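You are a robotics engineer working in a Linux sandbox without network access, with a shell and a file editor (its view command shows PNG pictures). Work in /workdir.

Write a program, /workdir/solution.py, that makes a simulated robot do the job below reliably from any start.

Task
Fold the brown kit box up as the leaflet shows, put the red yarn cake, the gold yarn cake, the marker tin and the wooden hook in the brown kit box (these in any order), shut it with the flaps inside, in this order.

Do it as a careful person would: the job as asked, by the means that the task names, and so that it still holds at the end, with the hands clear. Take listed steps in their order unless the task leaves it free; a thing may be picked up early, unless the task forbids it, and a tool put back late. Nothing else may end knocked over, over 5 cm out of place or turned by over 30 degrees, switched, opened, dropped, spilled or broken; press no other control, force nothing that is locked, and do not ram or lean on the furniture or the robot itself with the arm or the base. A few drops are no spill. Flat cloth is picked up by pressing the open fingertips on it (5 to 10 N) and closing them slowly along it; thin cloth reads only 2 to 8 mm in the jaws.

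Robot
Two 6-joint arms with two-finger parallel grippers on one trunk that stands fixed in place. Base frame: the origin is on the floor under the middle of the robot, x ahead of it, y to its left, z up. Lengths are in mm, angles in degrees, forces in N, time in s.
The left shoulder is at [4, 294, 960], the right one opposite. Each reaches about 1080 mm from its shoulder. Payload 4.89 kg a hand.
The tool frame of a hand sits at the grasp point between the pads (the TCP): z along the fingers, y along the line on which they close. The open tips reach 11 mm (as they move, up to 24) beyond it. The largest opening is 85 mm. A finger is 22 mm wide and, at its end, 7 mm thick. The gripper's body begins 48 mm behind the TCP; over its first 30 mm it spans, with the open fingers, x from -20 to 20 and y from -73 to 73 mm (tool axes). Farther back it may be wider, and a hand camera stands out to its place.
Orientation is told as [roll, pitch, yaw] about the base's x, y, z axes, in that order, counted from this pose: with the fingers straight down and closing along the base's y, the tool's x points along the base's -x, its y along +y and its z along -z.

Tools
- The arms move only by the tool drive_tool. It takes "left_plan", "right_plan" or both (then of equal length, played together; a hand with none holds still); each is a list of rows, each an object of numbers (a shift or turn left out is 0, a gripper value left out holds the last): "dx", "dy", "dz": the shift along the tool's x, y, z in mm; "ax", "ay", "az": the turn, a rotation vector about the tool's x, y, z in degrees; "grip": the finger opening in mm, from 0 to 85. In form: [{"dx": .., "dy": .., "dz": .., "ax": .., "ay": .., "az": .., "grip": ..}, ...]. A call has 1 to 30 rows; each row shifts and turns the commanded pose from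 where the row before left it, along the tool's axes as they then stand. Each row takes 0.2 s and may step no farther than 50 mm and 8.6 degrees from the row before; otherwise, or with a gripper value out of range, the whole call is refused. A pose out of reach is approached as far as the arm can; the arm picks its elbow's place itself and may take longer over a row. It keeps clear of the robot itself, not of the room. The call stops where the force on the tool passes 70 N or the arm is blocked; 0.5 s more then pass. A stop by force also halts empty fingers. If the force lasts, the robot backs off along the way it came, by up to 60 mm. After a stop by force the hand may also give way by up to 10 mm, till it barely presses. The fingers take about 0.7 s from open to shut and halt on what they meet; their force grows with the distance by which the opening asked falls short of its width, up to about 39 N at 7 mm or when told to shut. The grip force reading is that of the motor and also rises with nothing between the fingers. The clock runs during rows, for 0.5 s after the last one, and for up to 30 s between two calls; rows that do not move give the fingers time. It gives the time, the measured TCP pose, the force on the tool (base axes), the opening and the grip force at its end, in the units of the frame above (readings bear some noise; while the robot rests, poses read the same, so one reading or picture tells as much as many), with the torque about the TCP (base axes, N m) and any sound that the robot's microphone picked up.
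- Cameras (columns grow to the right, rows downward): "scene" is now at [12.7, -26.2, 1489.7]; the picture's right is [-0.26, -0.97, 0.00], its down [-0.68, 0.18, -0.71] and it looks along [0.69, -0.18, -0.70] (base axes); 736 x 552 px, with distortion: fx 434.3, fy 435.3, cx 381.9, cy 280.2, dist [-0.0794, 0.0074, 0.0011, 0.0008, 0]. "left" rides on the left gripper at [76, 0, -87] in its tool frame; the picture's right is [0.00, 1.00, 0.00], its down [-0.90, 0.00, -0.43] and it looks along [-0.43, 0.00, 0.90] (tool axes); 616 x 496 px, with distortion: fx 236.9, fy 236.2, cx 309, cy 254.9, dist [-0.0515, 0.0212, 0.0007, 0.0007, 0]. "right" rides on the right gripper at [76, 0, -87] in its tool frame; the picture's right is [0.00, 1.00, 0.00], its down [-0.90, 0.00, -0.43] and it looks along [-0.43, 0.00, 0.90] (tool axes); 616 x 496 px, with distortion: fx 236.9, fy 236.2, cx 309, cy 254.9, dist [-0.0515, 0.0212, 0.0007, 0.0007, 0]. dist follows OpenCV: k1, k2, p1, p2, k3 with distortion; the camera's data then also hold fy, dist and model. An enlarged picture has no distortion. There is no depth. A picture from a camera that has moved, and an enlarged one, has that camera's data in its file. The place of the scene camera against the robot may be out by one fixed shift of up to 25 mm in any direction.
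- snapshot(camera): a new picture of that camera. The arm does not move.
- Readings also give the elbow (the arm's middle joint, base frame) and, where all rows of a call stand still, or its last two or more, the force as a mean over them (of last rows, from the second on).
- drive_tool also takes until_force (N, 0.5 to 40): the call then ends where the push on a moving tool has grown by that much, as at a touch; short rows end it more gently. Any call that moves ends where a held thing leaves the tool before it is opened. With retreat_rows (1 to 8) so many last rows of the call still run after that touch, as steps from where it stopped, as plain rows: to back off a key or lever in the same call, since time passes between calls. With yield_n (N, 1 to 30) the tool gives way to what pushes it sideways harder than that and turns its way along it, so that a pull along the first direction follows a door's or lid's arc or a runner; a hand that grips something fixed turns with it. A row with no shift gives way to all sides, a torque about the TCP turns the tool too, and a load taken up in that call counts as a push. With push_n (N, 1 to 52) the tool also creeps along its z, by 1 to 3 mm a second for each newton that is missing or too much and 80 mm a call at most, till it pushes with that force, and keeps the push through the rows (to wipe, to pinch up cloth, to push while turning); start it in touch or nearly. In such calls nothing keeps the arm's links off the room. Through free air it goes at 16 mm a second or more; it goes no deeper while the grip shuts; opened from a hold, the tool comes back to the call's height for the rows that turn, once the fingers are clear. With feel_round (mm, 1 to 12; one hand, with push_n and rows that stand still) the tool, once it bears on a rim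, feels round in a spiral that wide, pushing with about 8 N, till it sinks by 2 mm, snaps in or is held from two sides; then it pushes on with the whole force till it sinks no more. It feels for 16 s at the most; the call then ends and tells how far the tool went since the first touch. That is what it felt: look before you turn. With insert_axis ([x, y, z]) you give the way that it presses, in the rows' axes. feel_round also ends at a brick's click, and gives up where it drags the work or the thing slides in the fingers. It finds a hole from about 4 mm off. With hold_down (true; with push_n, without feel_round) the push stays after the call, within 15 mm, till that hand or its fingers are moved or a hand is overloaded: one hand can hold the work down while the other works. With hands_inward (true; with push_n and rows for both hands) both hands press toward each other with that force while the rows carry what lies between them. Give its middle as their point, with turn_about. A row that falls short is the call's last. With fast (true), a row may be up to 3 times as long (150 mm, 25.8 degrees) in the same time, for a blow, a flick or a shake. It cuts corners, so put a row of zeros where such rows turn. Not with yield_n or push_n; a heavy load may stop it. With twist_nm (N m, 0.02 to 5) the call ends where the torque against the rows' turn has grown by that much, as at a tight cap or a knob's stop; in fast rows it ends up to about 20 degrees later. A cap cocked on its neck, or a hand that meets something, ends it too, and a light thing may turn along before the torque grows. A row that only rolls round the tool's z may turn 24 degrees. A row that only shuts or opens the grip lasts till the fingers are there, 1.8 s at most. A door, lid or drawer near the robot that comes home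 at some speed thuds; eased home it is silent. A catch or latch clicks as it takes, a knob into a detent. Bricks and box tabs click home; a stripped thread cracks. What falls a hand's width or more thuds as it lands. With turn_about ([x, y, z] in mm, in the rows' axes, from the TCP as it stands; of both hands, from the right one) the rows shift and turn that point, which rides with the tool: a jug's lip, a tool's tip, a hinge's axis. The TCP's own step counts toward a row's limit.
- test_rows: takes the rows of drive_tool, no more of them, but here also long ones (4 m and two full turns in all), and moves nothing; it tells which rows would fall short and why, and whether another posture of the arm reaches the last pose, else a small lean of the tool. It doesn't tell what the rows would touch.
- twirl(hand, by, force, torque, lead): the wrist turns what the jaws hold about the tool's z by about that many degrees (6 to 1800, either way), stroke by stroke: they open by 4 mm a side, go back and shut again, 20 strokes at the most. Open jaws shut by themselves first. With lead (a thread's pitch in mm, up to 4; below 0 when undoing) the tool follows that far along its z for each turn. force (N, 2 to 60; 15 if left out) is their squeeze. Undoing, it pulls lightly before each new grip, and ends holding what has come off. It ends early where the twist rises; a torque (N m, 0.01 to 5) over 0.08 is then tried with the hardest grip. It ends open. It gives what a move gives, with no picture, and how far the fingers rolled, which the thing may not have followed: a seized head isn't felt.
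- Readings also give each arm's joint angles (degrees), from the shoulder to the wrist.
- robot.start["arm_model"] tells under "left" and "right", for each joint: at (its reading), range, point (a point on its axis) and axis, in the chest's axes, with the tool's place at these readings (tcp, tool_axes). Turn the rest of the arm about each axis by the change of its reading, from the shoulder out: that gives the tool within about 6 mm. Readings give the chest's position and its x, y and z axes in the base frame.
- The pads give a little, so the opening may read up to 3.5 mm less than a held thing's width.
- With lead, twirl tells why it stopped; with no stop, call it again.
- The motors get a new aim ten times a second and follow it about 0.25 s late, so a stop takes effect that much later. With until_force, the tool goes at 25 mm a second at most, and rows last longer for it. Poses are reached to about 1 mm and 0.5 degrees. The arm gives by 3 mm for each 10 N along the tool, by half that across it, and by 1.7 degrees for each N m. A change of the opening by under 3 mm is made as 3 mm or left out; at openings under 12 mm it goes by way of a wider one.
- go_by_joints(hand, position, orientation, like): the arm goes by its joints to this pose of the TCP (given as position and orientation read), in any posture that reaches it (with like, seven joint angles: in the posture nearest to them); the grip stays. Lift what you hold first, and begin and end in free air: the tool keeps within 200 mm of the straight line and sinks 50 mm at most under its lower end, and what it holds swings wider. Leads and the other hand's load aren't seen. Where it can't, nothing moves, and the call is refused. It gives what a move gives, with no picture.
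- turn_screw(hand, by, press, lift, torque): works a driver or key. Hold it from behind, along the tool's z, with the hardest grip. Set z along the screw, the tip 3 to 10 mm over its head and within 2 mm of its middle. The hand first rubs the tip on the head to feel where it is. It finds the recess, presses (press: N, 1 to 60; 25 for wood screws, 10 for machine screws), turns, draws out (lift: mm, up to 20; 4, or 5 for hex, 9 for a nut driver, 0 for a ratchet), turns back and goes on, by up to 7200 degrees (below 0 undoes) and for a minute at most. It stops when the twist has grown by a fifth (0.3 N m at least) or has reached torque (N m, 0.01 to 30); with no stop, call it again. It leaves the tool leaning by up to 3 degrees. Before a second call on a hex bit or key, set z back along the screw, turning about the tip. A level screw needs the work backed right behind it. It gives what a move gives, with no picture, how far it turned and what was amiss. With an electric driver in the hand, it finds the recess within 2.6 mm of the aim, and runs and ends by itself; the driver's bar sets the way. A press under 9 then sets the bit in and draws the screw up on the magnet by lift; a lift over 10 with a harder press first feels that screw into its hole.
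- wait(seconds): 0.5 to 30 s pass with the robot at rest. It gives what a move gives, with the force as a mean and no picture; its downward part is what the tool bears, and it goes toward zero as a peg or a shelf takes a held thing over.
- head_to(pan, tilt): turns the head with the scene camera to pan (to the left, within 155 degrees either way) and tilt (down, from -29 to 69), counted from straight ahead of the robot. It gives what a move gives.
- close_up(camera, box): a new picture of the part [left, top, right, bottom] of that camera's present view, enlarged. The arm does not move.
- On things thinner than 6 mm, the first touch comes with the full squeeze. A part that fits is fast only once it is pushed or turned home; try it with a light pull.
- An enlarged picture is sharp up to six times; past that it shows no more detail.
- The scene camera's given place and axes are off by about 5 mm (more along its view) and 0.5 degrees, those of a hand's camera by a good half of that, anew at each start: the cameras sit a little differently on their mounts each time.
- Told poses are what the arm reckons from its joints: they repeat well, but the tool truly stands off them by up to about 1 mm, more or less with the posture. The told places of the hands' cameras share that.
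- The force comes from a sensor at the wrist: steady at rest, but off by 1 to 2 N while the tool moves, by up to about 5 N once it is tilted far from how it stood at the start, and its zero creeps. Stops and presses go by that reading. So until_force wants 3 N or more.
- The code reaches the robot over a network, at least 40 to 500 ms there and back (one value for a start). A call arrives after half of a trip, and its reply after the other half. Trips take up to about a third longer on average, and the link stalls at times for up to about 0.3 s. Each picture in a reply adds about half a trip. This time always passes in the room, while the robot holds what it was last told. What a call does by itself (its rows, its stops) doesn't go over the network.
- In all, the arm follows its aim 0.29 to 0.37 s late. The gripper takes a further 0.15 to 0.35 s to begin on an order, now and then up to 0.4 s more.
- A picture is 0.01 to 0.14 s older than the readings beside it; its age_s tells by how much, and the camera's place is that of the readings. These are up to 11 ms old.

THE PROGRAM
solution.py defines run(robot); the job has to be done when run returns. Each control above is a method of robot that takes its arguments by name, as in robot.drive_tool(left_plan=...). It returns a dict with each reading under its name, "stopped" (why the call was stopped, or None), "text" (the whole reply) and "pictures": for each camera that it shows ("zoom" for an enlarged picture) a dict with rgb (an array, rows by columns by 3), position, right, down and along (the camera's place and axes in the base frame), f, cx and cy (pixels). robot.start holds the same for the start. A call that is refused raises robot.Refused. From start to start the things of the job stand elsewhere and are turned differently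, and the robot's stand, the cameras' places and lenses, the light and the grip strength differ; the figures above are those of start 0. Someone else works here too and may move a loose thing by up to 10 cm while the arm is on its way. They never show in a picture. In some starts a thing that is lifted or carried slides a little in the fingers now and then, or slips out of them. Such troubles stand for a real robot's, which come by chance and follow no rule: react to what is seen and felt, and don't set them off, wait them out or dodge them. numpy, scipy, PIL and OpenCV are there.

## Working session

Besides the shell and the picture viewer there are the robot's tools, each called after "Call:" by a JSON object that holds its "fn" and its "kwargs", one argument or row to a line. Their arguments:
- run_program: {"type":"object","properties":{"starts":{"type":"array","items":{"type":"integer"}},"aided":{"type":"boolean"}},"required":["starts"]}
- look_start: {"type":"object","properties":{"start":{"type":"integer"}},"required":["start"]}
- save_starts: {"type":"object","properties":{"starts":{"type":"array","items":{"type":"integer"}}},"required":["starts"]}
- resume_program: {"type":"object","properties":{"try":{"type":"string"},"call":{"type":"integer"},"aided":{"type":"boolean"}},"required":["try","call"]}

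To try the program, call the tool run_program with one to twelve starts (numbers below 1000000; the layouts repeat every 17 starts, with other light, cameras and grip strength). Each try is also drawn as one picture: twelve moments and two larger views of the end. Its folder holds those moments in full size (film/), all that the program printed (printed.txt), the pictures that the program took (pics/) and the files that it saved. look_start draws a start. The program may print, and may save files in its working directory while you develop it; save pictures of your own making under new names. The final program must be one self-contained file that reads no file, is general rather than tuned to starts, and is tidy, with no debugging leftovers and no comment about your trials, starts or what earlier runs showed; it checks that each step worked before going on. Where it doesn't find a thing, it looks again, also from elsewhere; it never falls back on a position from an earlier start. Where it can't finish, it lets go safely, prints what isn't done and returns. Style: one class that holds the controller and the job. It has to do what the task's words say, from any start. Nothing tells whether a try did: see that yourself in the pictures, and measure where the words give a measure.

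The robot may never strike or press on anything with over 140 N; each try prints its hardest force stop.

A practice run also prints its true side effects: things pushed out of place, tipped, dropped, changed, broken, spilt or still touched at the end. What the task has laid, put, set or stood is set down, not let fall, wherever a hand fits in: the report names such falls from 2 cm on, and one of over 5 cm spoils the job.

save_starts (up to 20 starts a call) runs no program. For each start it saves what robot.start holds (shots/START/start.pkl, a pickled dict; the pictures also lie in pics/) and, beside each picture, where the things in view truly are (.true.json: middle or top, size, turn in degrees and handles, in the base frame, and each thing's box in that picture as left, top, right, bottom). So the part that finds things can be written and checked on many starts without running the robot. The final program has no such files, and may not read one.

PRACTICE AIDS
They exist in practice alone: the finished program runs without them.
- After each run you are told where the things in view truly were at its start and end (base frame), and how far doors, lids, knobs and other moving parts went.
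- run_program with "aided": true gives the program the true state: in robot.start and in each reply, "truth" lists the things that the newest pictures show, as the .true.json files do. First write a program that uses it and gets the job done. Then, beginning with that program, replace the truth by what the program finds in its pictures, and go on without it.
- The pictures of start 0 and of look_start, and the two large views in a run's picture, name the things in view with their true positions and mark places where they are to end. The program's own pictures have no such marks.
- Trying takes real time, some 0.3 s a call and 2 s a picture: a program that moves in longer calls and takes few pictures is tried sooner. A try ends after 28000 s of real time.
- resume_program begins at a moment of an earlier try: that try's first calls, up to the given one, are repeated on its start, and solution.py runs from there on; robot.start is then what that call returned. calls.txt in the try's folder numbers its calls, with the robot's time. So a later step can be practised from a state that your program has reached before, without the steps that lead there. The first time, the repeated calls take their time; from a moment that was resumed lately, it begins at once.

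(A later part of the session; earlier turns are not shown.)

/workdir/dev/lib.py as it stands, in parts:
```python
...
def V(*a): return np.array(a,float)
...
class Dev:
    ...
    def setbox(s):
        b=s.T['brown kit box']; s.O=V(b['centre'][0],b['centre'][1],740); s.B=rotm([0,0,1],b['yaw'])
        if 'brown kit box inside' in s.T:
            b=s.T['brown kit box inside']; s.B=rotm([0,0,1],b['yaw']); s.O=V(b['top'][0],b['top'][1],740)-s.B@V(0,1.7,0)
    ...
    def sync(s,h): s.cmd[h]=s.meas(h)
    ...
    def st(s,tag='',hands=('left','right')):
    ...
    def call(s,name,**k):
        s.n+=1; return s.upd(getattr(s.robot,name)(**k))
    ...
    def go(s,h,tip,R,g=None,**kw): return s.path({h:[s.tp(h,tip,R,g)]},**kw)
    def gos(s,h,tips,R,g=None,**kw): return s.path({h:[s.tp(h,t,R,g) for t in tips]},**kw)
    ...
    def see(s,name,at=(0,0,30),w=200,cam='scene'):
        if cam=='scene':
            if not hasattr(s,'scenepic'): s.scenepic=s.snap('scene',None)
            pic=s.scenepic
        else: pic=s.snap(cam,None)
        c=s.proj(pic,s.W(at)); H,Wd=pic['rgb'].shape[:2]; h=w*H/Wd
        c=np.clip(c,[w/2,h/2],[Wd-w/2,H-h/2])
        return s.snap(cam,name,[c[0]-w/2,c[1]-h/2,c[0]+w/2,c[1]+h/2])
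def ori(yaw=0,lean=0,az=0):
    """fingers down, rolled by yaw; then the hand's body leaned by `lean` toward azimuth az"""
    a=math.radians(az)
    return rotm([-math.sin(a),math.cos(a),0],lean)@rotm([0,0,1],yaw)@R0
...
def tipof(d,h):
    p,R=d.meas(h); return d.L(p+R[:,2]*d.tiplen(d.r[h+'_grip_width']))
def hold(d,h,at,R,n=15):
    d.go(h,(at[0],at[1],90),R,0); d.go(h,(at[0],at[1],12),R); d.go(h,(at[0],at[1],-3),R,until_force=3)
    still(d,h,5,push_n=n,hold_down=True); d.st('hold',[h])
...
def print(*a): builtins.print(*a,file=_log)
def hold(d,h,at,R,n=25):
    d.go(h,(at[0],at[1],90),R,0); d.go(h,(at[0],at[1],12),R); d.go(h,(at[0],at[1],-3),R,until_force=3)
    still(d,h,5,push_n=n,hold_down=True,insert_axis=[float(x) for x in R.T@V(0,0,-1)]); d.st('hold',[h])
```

Call:
{"fn": "run_program", "kwargs": {
  "starts": [6],
  "aided": true
}}

```text
start 6: the program ran to its end; ended at 73 s after 38 calls; force stops 0; side effects: kit box is still touched; picture: runs/008_start6/film.png
truly, at the start (base frame, mm): brown kit box middle [768.0, -53.0, 741.0], turned -4.0 degrees; yarn cake middle [612.0, -308.0, 756.0], turned -72.0 degrees; brown kit box inside top [768.0, -51.0, 743.0], turned -4.0 degrees; yarn cake middle [903.0, -375.0, 756.0], turned 109.0 degrees; marker tin middle [777.0, -304.0, 749.0], turned -22.0 degrees; wooden hook middle [745.0, -465.0, 748.0], turned 100.0 degrees; brown kit box left back ear middle [653.0, 56.0, 741.0], turned to 0.0 degrees (shut 90.0, open 0.0); brown kit box left side middle [646.0, -45.0, 741.0], turned to 0.0 degrees (shut 90.0, open 0.0); brown kit box left lid wing middle [669.0, 156.0, 741.0], turned to 0.0 degrees (shut 90.0, open 0.0); brown kit box back wall middle [774.0, 49.0, 741.0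], turned to -0.0 degrees (shut 90.0, open 0.0); brown kit box left front ear middle [639.0, -147.0, 741.0], turned to -0.0 degrees (shut 90.0, open 0.0); brown kit box lid middle [780.0, 146.0, 741.0], turned to 0.0 degrees (shut 90.0, open 0.0); brown kit box inner wall middle [758.0, -212.0, 741.0], turned to -0.0 degrees (shut 90.0, open 0.0); brown kit box lid flap middle [786.0, 238.0, 741.0], turned to 0.0 degrees (shut 90.0, open 0.0); brown kit box front wall middle [761.0, -155.0, 741.0], turned to -0.0 degrees (shut 90.0, open 0.0); crown band middle [686.0, -745.0, 774.0], turned -90.0 degrees
truly, at the end (base frame, mm): brown kit box middle [769.0, -53.0, 741.0], turned -4.0 degrees; yarn cake middle [612.0, -308.0, 756.0], turned -72.0 degrees; brown kit box inside top [769.0, -51.0, 743.0], turned -4.0 degrees; yarn cake middle [903.0, -375.0, 756.0], turned 109.0 degrees; marker tin middle [777.0, -304.0, 749.0], turned -22.0 degrees; wooden hook middle [745.0, -465.0, 748.0], turned 100.0 degrees; brown kit box back wall middle [776.0, 49.0, 741.0], turned to 0.1 degrees (shut 90.0, open 0.0); brown kit box left side middle [647.0, -45.0, 742.0], turned to 0.1 degrees (shut 90.0, open 0.0); brown kit box left front ear middle [641.0, -147.0, 742.0], turned to 0.0 degrees (shut 90.0, open 0.0); brown kit box right back ear middle [897.0, 41.0, 742.0], turned to 0.1 degrees (shut 90.0, open 0.0); brown kit box right side middle [891.0, -61.0, 742.0], turned to 0.1 degrees (shut 90.0, open 0.0); brown kit box lid middle [782.0, 146.0, 742.0], turned to -0.1 degrees (shut 90.0, open 0.0); brown kit box left back ear middle [654.0, 56.0, 742.0], turned to 0.3 degrees (shut 90.0, open 0.0); brown kit box right lid wing middle [893.0, 142.0, 742.0], turned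 to 0.0 degrees (shut 90.0, open 0.0); brown kit box front wall middle [762.0, -155.0, 742.0], turned to -0.0 degrees (shut 90.0, open 0.0); brown kit box wall top middle [761.0, -184.0, 742.0], turned to -0.0 degrees (shut 90.0, open 0.0)
truly, parts that move: brown kit box left back ear turns from 90 (shut) to 0 (open) degrees: 0 at the start, 0 to 0.3 on the way, 0.3 at the end; brown kit box left side turns from 90 (shut) to 0 (open) degrees: 0 at the start, 0 to 0.1 on the way, 0.1 at the end; brown kit box left lid wing turns from 90 (shut) to 0 (open) degrees: 0 at the start, 0 to 0 on the way, -0 at the end; brown kit box back wall turns from 90 (shut) to 0 (open) degrees: -0 at the start, -0 to 0.1 on the way, 0.1 at the end; brown kit box left front ear turns from 90 (shut) to 0 (open) degrees: -0 at the start, -0 to -0 on the way, 0 at the end; brown kit box lid turns from 90 (shut) to 0 (open) degrees: 0 at the start, -0.1 to 0 on the way, -0.1 at the end; brown kit box inner wall turns from 90 (shut) to 0 (open) degrees: -0 at the start, -0 to -0 on the way, -0 at the end; brown kit box lid flap turns from 90 (shut) to 0 (open) degrees: 0 at the start, 0 to 0 on the way, 0 at the end
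```

```bash
cd /workdir; ./pr
```

```text
runs/008_start6
[4] hold t=8 L tip[20.6 60.3 4. ] F[-8.8 -0.5 25.5] g0 box[0. 0. 0.] -4 
[7] touch t=14 L tip[20.9 60.3 4. ] F[-7.4 -0.6 25. ] g0 R tip[-165.6 -40.4 0.3] F[-0.9 -0.1 3. ] g0 box[0. 0. 0.] -4 STOP row 1 (right hand): touch
[8] z t=16 R tip[-161.3 -40.1 0.8] F[0. -0.3 0.2] g0 box[0. 0. 0.] -4 
[9] edge t=17 L tip[21. 60.3 4. ] F[-7.3 -0.6 24.9] g0 R tip[-149.8 -39.3 3. ] F[1.6 -0.9 3. ] g0 box[0. 0. 0.] -4 STOP row 5 (right hand): touch
-143.36635682902116 -0.5029035636808968
[10] arc0 t=18 R tip[-149.9 -39.1 2.4] F[-4.8 1.9 9.1] g0 ERR3 box[0. 0. 0.] -4 
[11] arc3 t=20 R tip[-149. -39.9 2.7] F[-2. -0.3 3.8] g0 box[0. 0. 0.] -4 
[12] arc6 t=21 R tip[-148.2 -39.9 4.4] F[0.6 -0.2 -0.3] g0 box[0. 0. 0.] -4 
[13] arc10 t=22 R tip[-147.7 -40.2 7.3] F[0.3 -0.2 -0.1] g0 box[0. 0. 0.] -4 
[14] arc15 t=23 R tip[-147.6 -40.9 11.8] F[0.7 -0.8 0. ] g0 ERR3 box[0. 0. 0.] -4 
[15] arc20 t=24 R tip[-145.8 -39.8 16.2] F[0.3 -0.5 -0.2] g0 box[0. 0. 0.] -4 
[16] arc25 t=25 R tip[-143.9 -40.3 20.3] F[0.4 -0.5 -0.3] g0 box[0. 0. 0.] -4 
[17] arc30 t=27 R tip[-141.6 -40.1 24. ] F[-0.2 -0.4 -0.2] g0 box[1. 0.1 0. ] -4 
[18] arc40 t=28 R tip[-136.8 -39.7 31.7] F[0. -0.2 -0.4] g0 box[1. 0.1 0. ] -4 
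[19] arc50 t=29 R tip[-130.1 -40. 37.5] F[0.1 -0.2 0.1] g0 ERR3 box[1. 0.1 0. ] -4 
[22] phi60 t=32 R tip[-126. -40. 40.5] F[0.2 0.2 -0.1] g0 box[1. 0.1 0. ] -4 
[23] phi75 t=33 R tip[-113.7 -40.7 45.9] F[0.4 -0.4 0.1] g0 box[1. 0.1 0. ] -4 
[24] phi90 t=34 R tip[-100.9 -40.5 47.2] F[-0. 0.2 0.3] g0 ERR3 box[1. 0.1 0. ] -4 
[25] back75 t=35 R tip[-113.5 -40.3 45.9] F[0.3 -0.2 -0.1] g0 box[1. 0.1 0. ] -4 
[26] back60 t=36 R tip[-126.4 -40.4 40.3] F[-0.1 -0.1 0.1] g0 ERR3 box[1. 0.1 0. ] -4 
[27] back45 t=37 R tip[-136.8 -40.1 32.2] F[0.4 -0.3 0.3] g0 ERR3 box[1. 0.1 0. ] -4 
[28] back30 t=38 R tip[-144.9 -40.4 21.2] F[0.7 0.2 0.2] g0 ERR3 box[1. 0.1 0. ] -4 
[29] top110 t=40 R tip[-85.5 -40. 41.6] F[0.4 -0.3 0. ] g0 ERR4 box[1. 0.1 0. ] -4 
[30] rel t=43 R tip[-140. -40.5 29.1] F[0.5 -0.4 -0.1] g0 box[1. 0.1 0. ] -4 
[31] wait t=49 R tip[-139.7 -40.6 28.7] F[0.1 -0.2 0.1] g0 ERR3 box[1. 0.1 0. ] -4 
[32] top130 t=52 R tip[-71.7 -40.2 34.3] F[0.4 -0.6 -0.2] g0 ERR4 box[1. 0.1 0. ] -4 
[33] rel t=54 R tip[-139.7 -40.3 29.2] F[0.1 -0.1 0.2] g0 box[1. 0.1 0. ] -4 
[34] wait t=60 R tip[-139.9 -40.3 28.7] F[0. -0.1 0. ] g0 ERR3 box[1. 0.1 0. ] -4 
[35] top150 t=63 R tip[-61.5 -40. 22.3] F[-0.1 -0.3 0.2] g0 ERR4 box[1. 0.1 0. ] -4 
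[36] rel t=67 R tip[-140.2 -40.2 28.7] F[0.4 -0.1 0. ] g0 ERR3 box[1. 0.1 0. ] -4 
[37] wait t=72 R tip[-140. -40.4 28.7] F[0.2 0.1 0.1] g0 ERR3 box[1. 0.1 0. ] -4 
```

```bash
cd /workdir; cat >> dev/lib.py <<'E'
def settle(d,h,tip,R,g=None):
    d.go(h,tip,R,g); d.sync(h); d.go(h,tip,R,g)
E
cat > dev/e4.py <<'E'
def run(robot):
    d=Dev(robot)
    RL=ori(0,35,90)
    hold(d,'left',(20,60),RL,30)
    H=['right']
    for name,RR,off in [('x0',ori(0),V(-11,0,0)),('x8',ori(0,8,0),V(-10.9,0,1.5)),('y0',ori(90),V(-6.5,0,0)),('y10',ori(90,10,0),V(-6.4,0,1.1)),('d0',ori(45),V(-12.4,0,0))]:
        def P(u,z): return V(u,-40,z)+off
        d.go('right',P(-153,30),RR,0); settle(d,'right',P(-153,5),RR); d.setbox(); print(name)
        d.go('right',P(-153,-1),RR); d.st('down',H)
        for u in (-150,-148,-147,-146,-145,-144,-143,-142,-141):
            d.go('right',P(u,-1),RR); d.st(f'u{u} {tipof(d,"right")-off}',H)
        d.go('right',P(-153,-1),RR); d.go('right',P(-153,30),RR)
E
./mk e4.py
```

```text
(no output)
```

Call:
{"fn": "run_program", "kwargs": {
  "starts": [6],
  "aided": true
}}

```text
start 6: the program ran to its end; ended at 100 s after 79 calls; force stops 0; side effects: kit box is still touched; picture: runs/009_start6/film.png
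truly, at the start (base frame, mm): brown kit box middle [768.0, -53.0, 741.0], turned -4.0 degrees; yarn cake middle [612.0, -308.0, 756.0], turned -72.0 degrees; brown kit box inside top [768.0, -51.0, 743.0], turned -4.0 degrees; yarn cake middle [903.0, -375.0, 756.0], turned 109.0 degrees; marker tin middle [777.0, -304.0, 749.0], turned -22.0 degrees; wooden hook middle [745.0, -465.0, 748.0], turned 100.0 degrees; brown kit box left back ear middle [653.0, 56.0, 741.0], turned to 0.0 degrees (shut 90.0, open 0.0); brown kit box left side middle [646.0, -45.0, 741.0], turned to 0.0 degrees (shut 90.0, open 0.0); brown kit box left lid wing middle [669.0, 156.0, 741.0], turned to 0.0 degrees (shut 90.0, open 0.0); brown kit box back wall middle [774.0, 49.0, 741.0], turned to -0.0 degrees (shut 90.0, open 0.0); brown kit box left front ear middle [639.0, -147.0, 741.0], turned to -0.0 degrees (shut 90.0, open 0.0); brown kit box lid middle [780.0, 146.0, 741.0], turned to 0.0 degrees (shut 90.0, open 0.0); brown kit box inner wall middle [758.0, -212.0, 741.0], turned to -0.0 degrees (shut 90.0, open 0.0); brown kit box lid flap middle [786.0, 238.0, 741.0], turned to 0.0 degrees (shut 90.0, open 0.0); brown kit box front wall middle [761.0, -155.0, 741.0], turned to -0.0 degrees (shut 90.0, open 0.0); crown band middle [686.0, -745.0, 774.0], turned -90.0 degrees
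truly, at the end (base frame, mm): brown kit box middle [773.0, -53.0, 741.0], turned -3.0 degrees; yarn cake middle [612.0, -308.0, 756.0], turned -72.0 degrees; brown kit box inside top [773.0, -51.0, 743.0], turned -3.0 degrees; yarn cake middle [903.0, -375.0, 756.0], turned 109.0 degrees; marker tin middle [777.0, -304.0, 749.0], turned -22.0 degrees; wooden hook middle [745.0, -465.0, 748.0], turned 100.0 degrees; brown kit box back wall middle [777.0, 49.0, 741.0], turned to 0.2 degrees (shut 90.0, open 0.0); brown kit box left side middle [650.0, -47.0, 742.0], turned to 0.2 degrees (shut 90.0, open 0.0); brown kit box left front ear middle [646.0, -149.0, 742.0], turned to -0.0 degrees (shut 90.0, open 0.0); brown kit box right back ear middle [899.0, 43.0, 742.0], turned to 0.2 degrees (shut 90.0, open 0.0); brown kit box lid middle [782.0, 146.0, 742.0], turned to -0.2 degrees (shut 90.0, open 0.0); brown kit box right side middle [895.0, -59.0, 742.0], turned to 0.2 degrees (shut 90.0, open 0.0); brown kit box left back ear middle [656.0, 55.0, 742.0], turned to 0.2 degrees (shut 90.0, open 0.0); brown kit box right lid wing middle [894.0, 144.0, 742.0], turned to 0.0 degrees (shut 90.0, open 0.0); brown kit box front wall middle [768.0, -155.0, 742.0], turned to -0.0 degrees (shut 90.0, open 0.0); brown kit box left lid wing middle [671.0, 155.0, 742.0], turned to -0.0 degrees (shut 90.0, open 0.0)
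truly, parts that move: brown kit box left back ear turns from 90 (shut) to 0 (open) degrees: 0 at the start, 0 to 0.2 on the way, 0.2 at the end; brown kit box left side turns from 90 (shut) to 0 (open) degrees: 0 at the start, 0 to 0.2 on the way, 0.2 at the end; brown kit box left lid wing turns from 90 (shut) to 0 (open) degrees: 0 at the start, 0 to 0 on the way, -0 at the end; brown kit box back wall turns from 90 (shut) to 0 (open) degrees: -0 at the start, -0 to 0.2 on the way, 0.2 at the end; brown kit box left front ear turns from 90 (shut) to 0 (open) degrees: -0 at the start, -0 to -0 on the way, -0 at the end; brown kit box lid turns from 90 (shut) to 0 (open) degrees: 0 at the start, -0.2 to 0 on the way, -0.2 at the end; brown kit box inner wall turns from 90 (shut) to 0 (open) degrees: -0 at the start, -0 to -0 on the way, -0 at the end; brown kit box lid flap turns from 90 (shut) to 0 (open) degrees: 0 at the start, 0 to 0 on the way, 0 at the end
```

```bash
cd /workdir; ./pr | sed 's/t=.* R tip[^F]*//; s/g0//; s/box.*//'
```

```text
runs/009_start6
[4] hold t=8 L tip[20.6 60.4 4. ] F[-9.9 -0.3 29.4]  
x0
[8] down F[0.1 -0.1 2.4]  
[9] u-150 [-151.3 -39.1 -0.2] F[-2.7 -0.2 4.2]  
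[10] u-148 [-149.1 -39.6 -0.1] F[-1.3 -0.2 1.7]  
[11] u-147 [-148.4 -39.8 -0.1] F[-2.5 -0.1 4.1]  
[12] u-146 [-146.7 -39.7 -0.3] F[-2.2 0.3 4.1]  
[13] u-145 [-146.4 -39.7 -0.3] F[-3.6 0.4 4.6]  
[14] u-144 [-146.3 -39.7 -0.3] F[-6.7 0.4 5.1]  
[15] u-143 [-146.2 -39.6 -0.3] F[-7.4 -2.4 5.7]  ERR3 
[16] u-142 [-146. -39.7 -0.3] F[-10.4 -2.3 5.9]  ERR4 
[17] u-141 [-145.3 -39.9 -0.2] F[-12. -2.6 6.3]  ERR4 
x8
[23] down F[-0.5 0.7 2.2]  
[24] u-150 [-151.2 -39.9 -0.1] F[-0.7 0.1 2. ]  
[25] u-148 [-148.7 -39.5 -0.1] F[-0.3 0.4 1.5]  
[26] u-147 [-148.1 -39.6 -0.3] F[-2.7 0.6 1.9]  
[27] u-146 [-148. -39.7 -0.2] F[-3.9 1.1 2.3]  
[28] u-145 [-148. -39.7 -0.2] F[-6.8 1. 5.5]  
[29] u-144 [-147.8 -39.7 -0.2] F[-8.8 1. 6.3]  ERR4 
[30] u-143 [-147.6 -39.8 -0.1] F[-9.6 -1.5 7. ]  ERR4 
[31] u-142 [-147.4 -39.8 -0.1] F[-12.1 -1.2 8.1]  ERR5 
[32] u-141 [-147. -40.1 -0.1] F[-14.1 -1.4 7.4]  ERR6 
y0
[38] down F[-0.2 0.2 0.8]  
[39] u-150 [-149.7 -39.6 -0.1] F[-0.3 0.8 1.8]  
[40] u-148 [-147.9 -40.1 -0.3] F[-1.3 0.5 2. ]  
[41] u-147 [-147.1 -40.1 -0.3] F[-3.3 -1.5 2.6]  
[42] u-146 [-146.9 -40.1 -0.3] F[-5.1 0.9 2.2]  
[43] u-145 [-146.6 -39.9 -0.1] F[-7.7 -1.8 3.7]  
[44] u-144 [-146.5 -39.9 -0.1] F[-8.5 -1.4 3.8]  
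[45] u-143 [-146.3 -39.9 -0.1] F[-10.1 -1.2 4.5]  ERR3 
[46] u-142 [-145.6 -40.1 -0.1] F[-12.3 -0.9 5.2]  ERR3 
[47] u-141 [-145.2 -40.3 -0.1] F[-12.5 -1.2 5.4]  ERR4 
y10
[53] down F[-0.4 -0.3 2. ]  
[54] u-150 [-150.1 -39.9 -0.6] F[-0.7 0.2 1.6]  
[55] u-148 [-148.4 -40.3 -0.6] F[-0.5 -0.1 1.6]  
[56] u-147 [-146.9 -40.1 -0.6] F[-0.8 -1.1 1.9]  
[57] u-146 [-146.5 -40.1 -0.6] F[-3.9 -0.1 2.1]  
[58] u-145 [-146.5 -40.1 -0.6] F[-4.2 -0.5 2.3]  
[59] u-144 [-146.2 -40.3 -0.4] F[-6.6 0.2 2.6]  
[60] u-143 [-145.8 -40.3 -0.4] F[-9.7 -2.3 3.5]  
[61] u-142 [-145.9 -40.2 -0.7] F[-10.3 -2.7 3.7]  ERR4 
[62] u-141 [-145.5 -40.3 -0.7] F[-12.5 -2.4 3.9]  ERR4 
d0
[68] down F[-0.3 0.3 0.7]  
[69] u-150 [-150.1 -39.9 -0.2] F[-1. -0.2 1.1]  
[70] u-148 [-147.5 -40.4 -0.3] F[-1.6 0.2 1.1]  
[71] u-147 [-147.1 -40. -0.3] F[-1.7 -1.6 1.1]  
[72] u-146 [-146.6 -40.4 -0.2] F[-3.9 0.6 1.6]  
[73] u-145 [-146.4 -40.4 -0.2] F[-4.7 0.8 1.8]  
[74] u-144 [-145.7 -40.4 -0.3] F[-8. -1.6 2.4]  
[75] u-143 [-145.5 -40.4 -0.3] F[-9.1 -2.1 2.9]  
[76] u-142 [-145. -40.2 0. ] F[-11.7 -1.8 3.4]  ERR3 
[77] u-141 [-144.6 -40.4 0. ] F[-13.9 -2. 4.1]  ERR3 
```

```bash
cd /workdir; cat > dev/e3.py <<'E'
def run(robot):
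    d=Dev(robot)
    RL=ori(0,35,90)
    hold(d,'left',(20,60),RL,30)
    H=['right']
    RR=ori(0,5,0); off=V(-11,0,1)
    def P(u,z): return V(u,-30,z)+off
    d.go('right',P(-153,30),RR,0); settle(d,'right',P(-153,5),RR); d.setbox()
    d.go('right',P(-153,-1),RR); d.go('right',P(-144,-1),RR,step=3); d.st('edge')
    u=(tipof(d,'right')-off)[0]
    def arc(phi,ov=4):
        a=math.radians(phi)
        return P(u+ov+52*(1-math.cos(a))-1.5*math.sin(a),-1+52*math.sin(a))
    d.gos('right',[arc(p) for p in (3,7,12,18)],RR); d.st('arc18',H)
    for phi in (25,30):
        d.go('right',arc(phi,3),RR); d.st(f'arc{phi}',H)
    d.see('a',(-100,0,30),150)
    def at(phi,r=50):
        a=math.radians(phi)
        if phi<=90: return P(u+52*(1-math.cos(a))-1.5*math.sin(a),max(1,1.5+52*math.sin(a)-12))
        return P(u+52-r*math.cos(a)-1.5*math.sin(a),1.5+r*math.sin(a)-1.5*math.cos(a))
    for phi in (45,60,75,90):
        d.go('right',at(phi),RR); d.st(f'phi{phi}',H)
    for phi in (75,60,45,30):
        d.go('right',at(phi),RR); d.st(f'back{phi}',H)
    for top in (110,130,150):
        d.gos('right',[at(p,42) for p in range(50,top+1,10)],RR); d.st(f'top{top}',H)
        d.gos('right',[at(p,42) for p in range(top,39,-10)],RR); d.st(f'rel',H)
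        d.call('wait',seconds=5); d.st('wait',H)
    d.see('b',(-100,0,30),150)
E
./mk e3.py
```

```text
(no output)
```

Call:
{"fn": "run_program", "kwargs": {
  "starts": [6],
  "aided": true
}}

```text
start 6: the program ran to its end; ended at 67 s after 32 calls; force stops 0; side effects: kit box is still touched; picture: runs/010_start6/film.png
truly, at the start (base frame, mm): brown kit box middle [768.0, -53.0, 741.0], turned -4.0 degrees; yarn cake middle [612.0, -308.0, 756.0], turned -72.0 degrees; brown kit box inside top [768.0, -51.0, 743.0], turned -4.0 degrees; yarn cake middle [903.0, -375.0, 756.0], turned 109.0 degrees; marker tin middle [777.0, -304.0, 749.0], turned -22.0 degrees; wooden hook middle [745.0, -465.0, 748.0], turned 100.0 degrees; brown kit box left back ear middle [653.0, 56.0, 741.0], turned to 0.0 degrees (shut 90.0, open 0.0); brown kit box left side middle [646.0, -45.0, 741.0], turned to 0.0 degrees (shut 90.0, open 0.0); brown kit box left lid wing middle [669.0, 156.0, 741.0], turned to 0.0 degrees (shut 90.0, open 0.0); brown kit box back wall middle [774.0, 49.0, 741.0], turned to -0.0 degrees (shut 90.0, open 0.0); brown kit box left front ear middle [639.0, -147.0, 741.0], turned to -0.0 degrees (shut 90.0, open 0.0); brown kit box lid middle [780.0, 146.0, 741.0], turned to 0.0 degrees (shut 90.0, open 0.0); brown kit box inner wall middle [758.0, -212.0, 741.0], turned to -0.0 degrees (shut 90.0, open 0.0); brown kit box lid flap middle [786.0, 238.0, 741.0], turned to 0.0 degrees (shut 90.0, open 0.0); brown kit box front wall middle [761.0, -155.0, 741.0], turned to -0.0 degrees (shut 90.0, open 0.0); crown band middle [686.0, -745.0, 774.0], turned -90.0 degrees
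truly, at the end (base frame, mm): brown kit box middle [770.0, -53.0, 741.0], turned -3.0 degrees; yarn cake middle [612.0, -308.0, 756.0], turned -72.0 degrees; brown kit box inside top [771.0, -52.0, 743.0], turned -3.0 degrees; yarn cake middle [903.0, -375.0, 756.0], turned 109.0 degrees; marker tin middle [777.0, -304.0, 749.0], turned -22.0 degrees; wooden hook middle [745.0, -465.0, 748.0], turned 100.0 degrees; brown kit box back wall middle [776.0, 49.0, 741.0], turned to 0.2 degrees (shut 90.0, open 0.0); brown kit box left side middle [648.0, -46.0, 742.0], turned to 0.1 degrees (shut 90.0, open 0.0); brown kit box left front ear middle [643.0, -149.0, 742.0], turned to -0.0 degrees (shut 90.0, open 0.0); brown kit box right back ear middle [898.0, 41.0, 742.0], turned to 0.2 degrees (shut 90.0, open 0.0); brown kit box lid middle [782.0, 146.0, 742.0], turned to -0.2 degrees (shut 90.0, open 0.0); brown kit box right side middle [892.0, -60.0, 742.0], turned to 0.2 degrees (shut 90.0, open 0.0); brown kit box left back ear middle [655.0, 55.0, 742.0], turned to 0.1 degrees (shut 90.0, open 0.0); brown kit box right lid wing middle [893.0, 142.0, 742.0], turned to -0.0 degrees (shut 90.0, open 0.0); brown kit box front wall middle [764.0, -155.0, 742.0], turned to -0.0 degrees (shut 90.0, open 0.0); brown kit box left lid wing middle [671.0, 155.0, 742.0], turned to -0.0 degrees (shut 90.0, open 0.0)
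truly, parts that move: brown kit box left back ear turns from 90 (shut) to 0 (open) degrees: 0 at the start, 0 to 0.1 on the way, 0.1 at the end; brown kit box left side turns from 90 (shut) to 0 (open) degrees: 0 at the start, 0 to 0.1 on the way, 0.1 at the end; brown kit box left lid wing turns from 90 (shut) to 0 (open) degrees: 0 at the start, 0 to 0 on the way, -0 at the end; brown kit box back wall turns from 90 (shut) to 0 (open) degrees: -0 at the start, -0 to 0.2 on the way, 0.2 at the end; brown kit box left front ear turns from 90 (shut) to 0 (open) degrees: -0 at the start, -0 to -0 on the way, -0 at the end; brown kit box lid turns from 90 (shut) to 0 (open) degrees: 0 at the start, -0.2 to 0 on the way, -0.2 at the end; brown kit box inner wall turns from 90 (shut) to 0 (open) degrees: -0 at the start, -0 to -0 on the way, -0 at the end; brown kit box lid flap turns from 90 (shut) to 0 (open) degrees: 0 at the start, 0 to 0 on the way, 0 at the end
```

```bash
cd /workdir; ./pr
```

```text
runs/010_start6
[4] hold t=8 L tip[20.6 60.4 4. ] F[-9.9 -0.3 29.4] g0 box[0. 0. 0.] -4 
[9] edge t=18 L tip[21.3 60.4 3.9] F[-5.6 -1.4 29.6] g0 R tip[-157.2 -29.4 0.7] F[-6.8 0.7 2.8] g0 box[1. 0.1 0. ] -4 
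[10] arc18 t=20 R tip[-151.2 -29.6 15.5] F[0.5 -0.4 -0.2] g0 box[2. 0.1 0. ] -3 
[11] arc25 t=21 R tip[-149.7 -29.1 22.1] F[0.1 -0.1 0.2] g0 box[2.1 -0.9 0. ] -3 
[12] arc30 t=22 R tip[-148.1 -29.7 25.7] F[-0.1 -0.2 -0.2] g0 box[2.1 -0.9 0. ] -3 
[15] phi45 t=24 R tip[-143.3 -29.4 27.2] F[0.2 -0.1 0.1] g0 box[2.1 -0.9 0. ] -3 
[16] phi60 t=25 R tip[-132.1 -29.1 35.2] F[0.5 -0.1 -0.2] g0 box[2.1 -0.9 0. ] -3 
[17] phi75 t=26 R tip[-120.2 -29. 40.4] F[0.3 -0.4 -0.6] g0 box[2.1 -0.9 0. ] -3 
[18] phi90 t=28 R tip[-106.3 -29.1 42.5] F[0.2 0. 0.1] g0 box[2.1 -0.9 0. ] -3 
[19] back75 t=29 R tip[-119.6 -29.7 41. ] F[0.4 -0.2 -0.2] g0 box[2.1 -0.9 0. ] -3 
[20] back60 t=30 R tip[-132.4 -29.1 35.8] F[0.3 -0.1 0.3] g0 box[2.1 -0.9 0. ] -3 
[21] back45 t=31 R tip[-143. -28.9 27.6] F[0.3 -0.6 0.2] g0 box[2.1 -0.9 0. ] -3 
[22] back30 t=32 R tip[-150.6 -29.2 16.2] F[0.7 -0.2 0.7] g0 box[2.1 -0.9 0. ] -3 
[23] top110 t=34 R tip[-92. -29.9 43. ] F[0.2 0.1 -0.1] g0 box[2.1 -0.9 0. ] -3 
[24] rel t=37 R tip[-146.5 -29.6 24. ] F[0.6 0.1 -0.1] g0 box[2.1 -0.9 0. ] -3 
[25] wait t=43 R tip[-146.5 -29.5 23.9] F[0.6 0.2 0.3] g0 box[2.1 -0.9 0. ] -3 
[26] top130 t=46 R tip[-79.3 -29.1 35.3] F[0.5 0.1 0.3] g0 box[2.1 -0.9 0. ] -3 
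[27] rel t=49 R tip[-145.8 -29.6 23.7] F[0.2 -0.2 0.2] g0 box[2.1 -0.9 0. ] -3 
[28] wait t=54 R tip[-145.7 -29.6 23.8] F[0.6 0. 0.4] g0 box[2.1 -0.9 0. ] -3 
[29] top150 t=58 R tip[-69.4 -29.1 24.9] F[0.4 -0.1 0.1] g0 box[2.1 -0.9 0. ] -3 
[30] rel t=61 R tip[-146.1 -29.3 23.9] F[-0.1 -0.6 0.3] g0 box[2.1 -0.9 0. ] -3 
[31] wait t=67 R tip[-145.9 -29.4 24.1] F[0. -0.7 0.2] g0 box[3.1 -0.8 0. ] -3 
```

```bash
cd /workdir; cat > dev/e4.py <<'E'
def run(robot):
    d=Dev(robot)
    RL=ori(0,35,90)
    hold(d,'left',(20,60),RL,30)
    H=['right']
    for name,RR,off in [('x0',ori(0),V(-11,0,0)),('x8',ori(0,8,0),V(-10.9,0,1.5)),('y0',ori(90),V(-6.5,0,0)),('y10',ori(90,10,0),V(-6.4,0,1.1)),('y-10',ori(90,10,180),V(-6.4,0,1.1))]:
      for N in (3,7):
        def P(u,z): return V(u,-40,z)+off
        d.go('right',P(-153,30),RR,0); settle(d,'right',P(-153,5),RR); d.setbox()
        d.go('right',P(-153,-.7),RR); d.go('right',P(-149,-.7),RR)
        u=-149
        while u<-138:
            u+=1; d.go('right',P(u,-.7),RR)
            if (d.B.T@d.r['right_contact_force'])[0]<-N: break
        o=f'{name} {N} u{u}:'
        for z in (0.3,1.3,2.3,4,6,8,10):
            d.go('right',P(u+z*z/104,z),RR); t=tipof(d,'right')-off; F=d.B.T@d.r['right_contact_force']
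            a=d.T['brown kit box left side']['now']
            o+=f' | {t[0]+148:.1f},{t[2]:.1f} e{52*math.sin(math.radians(a)):.1f} F{-F[0]:.1f},{F[2]:.1f}'
            if F[0]>-1: break
        print(o)
        d.go('right',P(-155,10),RR); d.go('right',P(-153,30),RR)
E
./mk e4.py
```

```text
(no output)
```

Call:
{"fn": "run_program", "kwargs": {
  "starts": [6],
  "aided": true
}}

```text
start 6: the program ran to its end; ended at 208 s after 179 calls; force stops 0; side effects: kit box is still touched; picture: runs/011_start6/film.png
truly, at the start (base frame, mm): brown kit box middle [768.0, -53.0, 741.0], turned -4.0 degrees; yarn cake middle [612.0, -308.0, 756.0], turned -72.0 degrees; brown kit box inside top [768.0, -51.0, 743.0], turned -4.0 degrees; yarn cake middle [903.0, -375.0, 756.0], turned 109.0 degrees; marker tin middle [777.0, -304.0, 749.0], turned -22.0 degrees; wooden hook middle [745.0, -465.0, 748.0], turned 100.0 degrees; brown kit box left back ear middle [653.0, 56.0, 741.0], turned to 0.0 degrees (shut 90.0, open 0.0); brown kit box left side middle [646.0, -45.0, 741.0], turned to 0.0 degrees (shut 90.0, open 0.0); brown kit box left lid wing middle [669.0, 156.0, 741.0], turned to 0.0 degrees (shut 90.0, open 0.0); brown kit box back wall middle [774.0, 49.0, 741.0], turned to -0.0 degrees (shut 90.0, open 0.0); brown kit box left front ear middle [639.0, -147.0, 741.0], turned to -0.0 degrees (shut 90.0, open 0.0); brown kit box lid middle [780.0, 146.0, 741.0], turned to 0.0 degrees (shut 90.0, open 0.0); brown kit box inner wall middle [758.0, -212.0, 741.0], turned to -0.0 degrees (shut 90.0, open 0.0); brown kit box lid flap middle [786.0, 238.0, 741.0], turned to 0.0 degrees (shut 90.0, open 0.0); brown kit box front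 wall middle [761.0, -155.0, 741.0], turned to -0.0 degrees (shut 90.0, open 0.0); crown band middle [686.0, -745.0, 774.0], turned -90.0 degrees
truly, at the end (base frame, mm): brown kit box middle [773.0, -54.0, 741.0], turned -2.0 degrees; yarn cake middle [612.0, -308.0, 756.0], turned -72.0 degrees; brown kit box inside top [773.0, -52.0, 743.0], turned -2.0 degrees; yarn cake middle [903.0, -375.0, 756.0], turned 109.0 degrees; marker tin middle [777.0, -304.0, 749.0], turned -22.0 degrees; wooden hook middle [745.0, -465.0, 748.0], turned 100.0 degrees; brown kit box back wall middle [777.0, 48.0, 741.0], turned to 0.2 degrees (shut 90.0, open 0.0); brown kit box left side middle [650.0, -49.0, 742.0], turned to 0.1 degrees (shut 90.0, open 0.0); brown kit box left front ear middle [646.0, -151.0, 742.0], turned to -0.0 degrees (shut 90.0, open 0.0); brown kit box right back ear middle [899.0, 43.0, 742.0], turned to 0.3 degrees (shut 90.0, open 0.0); brown kit box lid middle [781.0, 145.0, 742.0], turned to -0.2 degrees (shut 90.0, open 0.0); brown kit box right side middle [895.0, -59.0, 742.0], turned to 0.2 degrees (shut 90.0, open 0.0); brown kit box left back ear middle [655.0, 53.0, 742.0], turned to 0.3 degrees (shut 90.0, open 0.0); brown kit box right lid wing middle [892.0, 144.0, 742.0], turned to -0.0 degrees (shut 90.0, open 0.0); brown kit box front wall middle [768.0, -156.0, 742.0], turned to -0.0 degrees (shut 90.0, open 0.0); brown kit box left lid wing middle [670.0, 153.0, 742.0], turned to -0.0 degrees (shut 90.0, open 0.0)
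truly, parts that move: brown kit box left back ear turns from 90 (shut) to 0 (open) degrees: 0 at the start, 0 to 0.3 on the way, 0.3 at the end; brown kit box left side turns from 90 (shut) to 0 (open) degrees: 0 at the start, 0 to 11.1 on the way, 0.1 at the end; brown kit box left lid wing turns from 90 (shut) to 0 (open) degrees: 0 at the start, 0 to 0 on the way, -0 at the end; brown kit box back wall turns from 90 (shut) to 0 (open) degrees: -0 at the start, -0 to 0.2 on the way, 0.2 at the end; brown kit box left front ear turns from 90 (shut) to 0 (open) degrees: -0 at the start, -0 to -0 on the way, -0 at the end; brown kit box lid turns from 90 (shut) to 0 (open) degrees: 0 at the start, -0.2 to 0 on the way, -0.2 at the end; brown kit box inner wall turns from 90 (shut) to 0 (open) degrees: -0 at the start, -0 to -0 on the way, -0 at the end; brown kit box lid flap turns from 90 (shut) to 0 (open) degrees: 0 at the start, 0 to 0 on the way, 0 at the end
```

```bash
cd /workdir; ./pr 300
```

```text
runs/011_start6
[4] hold t=8 L tip[20.6 60.4 4. ] F[-9.9 -0.3 29.4] g0 box[0. 0. 0.] -4 
x0 3 u-145: | 1.9,-0.2 e0.1 F3.4,-0.2 | 2.0,-0.2 e0.2 F2.6,0.0 | 1.5,1.9 e1.8 F1.5,-0.8 | 1.8,3.4 e2.4 F2.2,-1.0 | 2.2,5.7 e3.3 F1.7,-0.3 | 3.6,7.6 e1.2 F0.4,-0.3
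x0 7 u-144: | 1.7,-0.2 e0.5 F7.7,0.4 | 2.1,0.7 e1.4 F7.9,-0.8 | 2.8,1.8 e2.5 F5.7,-0.9 | 2.5,3.2 e4.1 F5.3,-1.3 | 2.8,4.7 e5.5 F7.1,-1.6 | 3.1,7.1 e7.8 F4.6,-2.4 | 3.4,8.9 e8.6 F6.0,-1.9
x8 3 u-147: | -0.2,-0.2 e0.3 F3.7,0.2 | -0.1,0.5 e1.1 F3.7,-0.5 | 0.1,1.2 e1.7 F4.4,-0.7 | 0.2,2.7 e3.2 F4.4,-0.9 | 0.3,4.2 e4.7 F3.8,-1.4 | 0.6,6.4 e6.0 F3.0,-1.4 | 2.4,9.6 e0.7 F0.1,-0.2
x8 7 u-146: | 0.0,0.1 e0.7 F6.3,1.3 | 0.1,0.3 e1.0 F5.6,-0.4 | 0.2,0.6 e1.3 F5.5,-0.6 | 0.4,2.8 e3.6 F5.3,-0.8 | 0.4,4.2 e5.3 F5.3,-1.1 | 0.8,5.9 e7.1 F5.0,-1.9 | 1.2,7.3 e8.3 F5.0,-2.1
y0 3 u-146: | 1.5,-0.1 e0.7 F2.5,-0.3 | 1.7,1.5 e2.2 F2.5,-1.0 | 1.7,1.7 e2.4 F2.8,-1.0 | 1.9,3.8 e3.9 F2.4,-1.5 | 2.7,6.4 e1.1 F0.2,-0.1
y0 7 u-143: | 2.1,-0.5 e1.0 F7.4,0.7 | 2.3,-0.2 e1.3 F7.6,-0.2 | 2.7,1.3 e2.4 F7.3,-0.7 | 2.6,2.4 e3.8 F5.3,-1.3 | 2.7,4.5 e5.9 F5.7,-1.4 | 3.0,6.4 e7.7 F6.2,-2.0 | 3.5,7.9 e9.3 F5.8,-1.8
y10 3 u-145: | 1.1,-0.5 e0.3 F4.8,0.9 | 1.1,-0.0 e0.8 F4.6,-0.5 | 1.2,1.4 e2.3 F4.4,-0.8 | 1.1,2.7 e3.5 F3.9,-1.0 | 1.6,4.6 e5.4 F3.2,-1.5 | 3.3,8.4 e0.6 F-0.6,0.1
y10 7 u-143: | 2.2,-0.1 e1.1 F7.2,-0.4 | 2.2,0.6 e1.7 F6.9,-0.8 | 2.3,1.2 e2.5 F7.1,-0.8 | 2.4,2.8 e4.1 F6.6,-0.8 | 2.6,5.1 e6.3 F6.6,-1.5 | 2.9,6.8 e8.0 F7.1,-2.0 | 3.3,8.8 e10.0 F6.5,-2.2
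y-10 3 u-146: | 2.5,0.7 e0.0 F2.4,2.6 | 2.0,1.2 e0.1 F0.9,0.3
y-10 7 u-138: | 10.2,1.9 e-0.0 F3.7,6.3 | 10.3,2.0 e0.0 F3.2,4.1 | 10.6,2.2 e0.0 F2.0,2.2 | 11.2,3.7 e0.1 F0.8,0.0
```

```bash
cd /workdir; cat > dev/e3.py <<'E'
def run(robot):
    d=Dev(robot)
    RL=ori(0,35,90)
    hold(d,'left',(0,55),RL,35)
    H=['right']
    RR=ori(90,10,0); off=V(-6.4,0,1.1)
    def P(u,z): return V(u,-30,z)+off
    d.go('right',P(-153,30),RR,0); settle(d,'right',P(-153,5),RR); d.setbox()
    d.go('right',P(-153,-.7),RR); d.go('right',P(-149,-.7),RR)
    u=-149
    while u<-138:
        u+=1; d.go('right',P(u,-.7),RR)
        if (d.B.T@d.r['right_contact_force'])[0]<-8: break
    u0=(tipof(d,'right')-off)[0]; ov=u-u0; print(u,u0)
    def arc(phi,ov):
        a=math.radians(phi)
        return P(u0+52-(52-ov)*math.cos(a)-1.5*math.sin(a)*(phi>10),-.7+(52-ov)*math.sin(a))
    for phi in (4,8,12,16,20,25,30,40,50):
        d.go('right',arc(phi,ov),RR); d.st(f'arc{phi}',H)
    d.see('a',(-100,0,30),150)
    def at(phi,r=50):
        a=math.radians(phi)
        if phi<=90: return P(u0+52*(1-math.cos(a))-1.5*math.sin(a),max(1,52*math.sin(a)-3))
        return P(u0+52-r*math.cos(a)-1.5*math.sin(a),1.5+r*math.sin(a)-1.5*math.cos(a))
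    for phi in (60,75,90):
        d.go('right',at(phi),RR); d.st(f'phi{phi}',H)
    for phi in (80,70,60,50,40):
        d.go('right',at(phi),RR); d.st(f'back{phi}',H)
    for top in (110,130,150):
        d.gos('right',[at(p,45) for p in range(50,top+1,10)],RR); d.st(f'top{top}',H)
        d.gos('right',[at(p,45) for p in range(top,39,-10)],RR); d.st(f'rel',H)
        d.call('wait',seconds=5); d.st('wait',H)
    d.see('b',(-100,0,30),150)
E
./mk e3.py
```

```text
(no output)
```

Call:
{"fn": "run_program", "kwargs": {
  "starts": [6],
  "aided": true
}}

```text
start 6: the program ran to its end; ended at 79 s after 45 calls; force stops 0; side effects: kit box is still touched; picture: runs/012_start6/film.png
truly, at the start (base frame, mm): brown kit box middle [768.0, -53.0, 741.0], turned -4.0 degrees; yarn cake middle [612.0, -308.0, 756.0], turned -72.0 degrees; brown kit box inside top [768.0, -51.0, 743.0], turned -4.0 degrees; yarn cake middle [903.0, -375.0, 756.0], turned 109.0 degrees; marker tin middle [777.0, -304.0, 749.0], turned -22.0 degrees; wooden hook middle [745.0, -465.0, 748.0], turned 100.0 degrees; brown kit box left back ear middle [653.0, 56.0, 741.0], turned to 0.0 degrees (shut 90.0, open 0.0); brown kit box left side middle [646.0, -45.0, 741.0], turned to 0.0 degrees (shut 90.0, open 0.0); brown kit box left lid wing middle [669.0, 156.0, 741.0], turned to 0.0 degrees (shut 90.0, open 0.0); brown kit box back wall middle [774.0, 49.0, 741.0], turned to -0.0 degrees (shut 90.0, open 0.0); brown kit box left front ear middle [639.0, -147.0, 741.0], turned to -0.0 degrees (shut 90.0, open 0.0); brown kit box lid middle [780.0, 146.0, 741.0], turned to 0.0 degrees (shut 90.0, open 0.0); brown kit box inner wall middle [758.0, -212.0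, 741.0], turned to -0.0 degrees (shut 90.0, open 0.0); brown kit box lid flap middle [786.0, 238.0, 741.0], turned to 0.0 degrees (shut 90.0, open 0.0); brown kit box front wall middle [761.0, -155.0, 741.0], turned to -0.0 degrees (shut 90.0, open 0.0); crown band middle [686.0, -745.0, 774.0], turned -90.0 degrees
truly, at the end (base frame, mm): brown kit box middle [770.0, -53.0, 741.0], turned -3.0 degrees; yarn cake middle [612.0, -308.0, 756.0], turned -72.0 degrees; brown kit box inside top [770.0, -52.0, 743.0], turned -3.0 degrees; yarn cake middle [903.0, -375.0, 756.0], turned 109.0 degrees; marker tin middle [777.0, -304.0, 749.0], turned -22.0 degrees; wooden hook middle [745.0, -465.0, 748.0], turned 100.0 degrees; brown kit box back wall middle [776.0, 49.0, 741.0], turned to 0.2 degrees (shut 90.0, open 0.0); brown kit box left side middle [648.0, -46.0, 742.0], turned to 0.1 degrees (shut 90.0, open 0.0); brown kit box left front ear middle [642.0, -148.0, 742.0], turned to -0.0 degrees (shut 90.0, open 0.0); brown kit box right back ear middle [898.0, 41.0, 742.0], turned to 0.2 degrees (shut 90.0, open 0.0); brown kit box left back ear middle [654.0, 55.0, 742.0], turned to 0.2 degrees (shut 90.0, open 0.0); brown kit box lid middle [782.0, 146.0, 742.0], turned to -0.2 degrees (shut 90.0, open 0.0); brown kit box right side middle [892.0, -61.0, 742.0], turned to 0.1 degrees (shut 90.0, open 0.0); brown kit box front wall middle [764.0, -155.0, 742.0], turned to -0.0 degrees (shut 90.0, open 0.0); brown kit box right lid wing middle [893.0, 142.0, 742.0], turned to -0.0 degrees (shut 90.0, open 0.0); brown kit box left lid wing middle [671.0, 155.0, 742.0], turned to -0.0 degrees (shut 90.0, open 0.0)
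truly, parts that move: brown kit box left back ear turns from 90 (shut) to 0 (open) degrees: 0 at the start, 0 to 0.2 on the way, 0.2 at the end; brown kit box left side turns from 90 (shut) to 0 (open) degrees: 0 at the start, 0 to 12 on the way, 0.1 at the end; brown kit box left lid wing turns from 90 (shut) to 0 (open) degrees: 0 at the start, 0 to 0 on the way, -0 at the end; brown kit box back wall turns from 90 (shut) to 0 (open) degrees: -0 at the start, -0 to 0.2 on the way, 0.2 at the end; brown kit box left front ear turns from 90 (shut) to 0 (open) degrees: -0 at the start, -0 to -0 on the way, -0 at the end; brown kit box lid turns from 90 (shut) to 0 (open) degrees: 0 at the start, -0.2 to 0 on the way, -0.2 at the end; brown kit box inner wall turns from 90 (shut) to 0 (open) degrees: -0 at the start, -0 to -0 on the way, -0 at the end; brown kit box lid flap turns from 90 (shut) to 0 (open) degrees: 0 at the start, 0 to 0 on the way, 0 at the end
```

```bash
cd /workdir; ./pr
```

```text
runs/012_start6
[4] hold t=8 L tip[0.7 55.6 3.9] F[-10.3 1.9 34.2] g0 box[0. 0. 0.] -4 
-142 -145.4584935770656
[17] arc4 t=26 R tip[-151.8 -30.3 1.9] F[-7.1 -2. -0.6] g0 ERR4 box[1. 0.1 0. ] -4 LS=2
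[18] arc8 t=27 R tip[-151.1 -30.4 5. ] F[-6.9 -2. -1.3] g0 ERR4 box[1. 0.1 0. ] -4 LS=5
[19] arc12 t=28 R tip[-150.4 -30.8 8. ] F[-7. -1.5 -1.6] g0 ERR4 box[2. 0.1 0. ] -3 LS=9
[20] arc16 t=29 R tip[-149.7 -30.9 11. ] F[-5.8 -1.3 -2.7] g0 ERR4 box[2. 0.1 0. ] -3 LS=12
[21] arc20 t=30 R tip[-145.5 -29.9 16.9] F[0.3 -0.6 -0.1] g0 box[2.1 -0.9 0. ] -3 
[22] arc25 t=31 R tip[-143.7 -29.5 20.7] F[0.5 -0.5 -0.2] g0 box[2.1 -0.9 0. ] -3 
[23] arc30 t=32 R tip[-142.1 -29.8 24.7] F[0.7 -0.4 -0.3] g0 box[2.1 -0.9 0. ] -3 
[24] arc40 t=33 R tip[-137.4 -29.9 31.6] F[0.2 -0.4 -0.1] g0 box[2.1 -0.9 0. ] -3 
[25] arc50 t=34 R tip[-132. -30. 37.1] F[0.1 -0.3 -0.4] g0 box[2.1 -0.9 0. ] -3 
[28] phi60 t=37 R tip[-125.9 -29.9 42.8] F[-0.1 -0.5 -0.6] g0 box[2.1 -0.9 0. ] -3 
[29] phi75 t=38 R tip[-114.2 -29.8 48.2] F[0.4 0. -0.5] g0 box[2.1 -0.9 0. ] -3 
[30] phi90 t=39 R tip[-100.7 -30.1 49.8] F[0.4 0.1 -0.1] g0 box[2.1 -0.9 0. ] -3 
[31] back80 t=40 R tip[-109.5 -29.9 49. ] F[1.1 -0.4 0.2] g0 box[2.1 -0.9 0. ] -3 
[32] back70 t=41 R tip[-118.7 -30.4 46.6] F[0.8 -0.1 -0.1] g0 box[2.1 -0.9 0. ] -3 
[33] back60 t=42 R tip[-126.3 -30.2 43.3] F[0.6 0.1 0. ] g0 box[2.1 -0.9 0. ] -3 
[34] back50 t=43 R tip[-133.4 -30.1 38.4] F[0.4 -0.3 -0.3] g0 box[2.1 -0.9 0. ] -3 
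[35] back40 t=44 R tip[-139.9 -30.5 31.3] F[0.4 -0.3 -0.1] g0 box[2.1 -0.9 0. ] -3 
[36] top110 t=47 R tip[-85.5 -30.4 44.9] F[0.3 -0.3 0.2] g0 box[2.1 -0.9 0. ] -3 
[37] rel t=49 R tip[-140.3 -30. 31.3] F[0.6 -0.1 0.5] g0 box[2.1 -0.9 0. ] -3 
[38] wait t=55 R tip[-140. -30.2 31. ] F[0.6 -0.1 0.3] g0 box[2.1 -0.9 0. ] -3 
[39] top130 t=58 R tip[-71.7 -30.3 37.1] F[0.5 -0.3 0. ] g0 box[2.1 -0.9 0. ] -3 
[40] rel t=61 R tip[-140.2 -30.1 31.6] F[0.4 0. 0. ] g0 box[2.1 -0.9 0. ] -3 
[41] wait t=66 R tip[-140.2 -30.1 31.5] F[0.8 -0. 0.3] g0 box[2.1 -0.9 0. ] -3 
[42] top150 t=70 R tip[-60.7 -29.6 26.1] F[0.4 -0.5 0.1] g0 box[2.1 -0.9 0. ] -3 
[43] rel t=73 R tip[-140.1 -30.1 31. ] F[0.6 -0.1 -0.2] g0 box[2.1 -0.9 0. ] -3 
[44] wait t=78 R tip[-139.9 -30.1 31. ] F[0.5 -0.2 0. ] g0 box[2.1 -0.9 0. ] -3 
```

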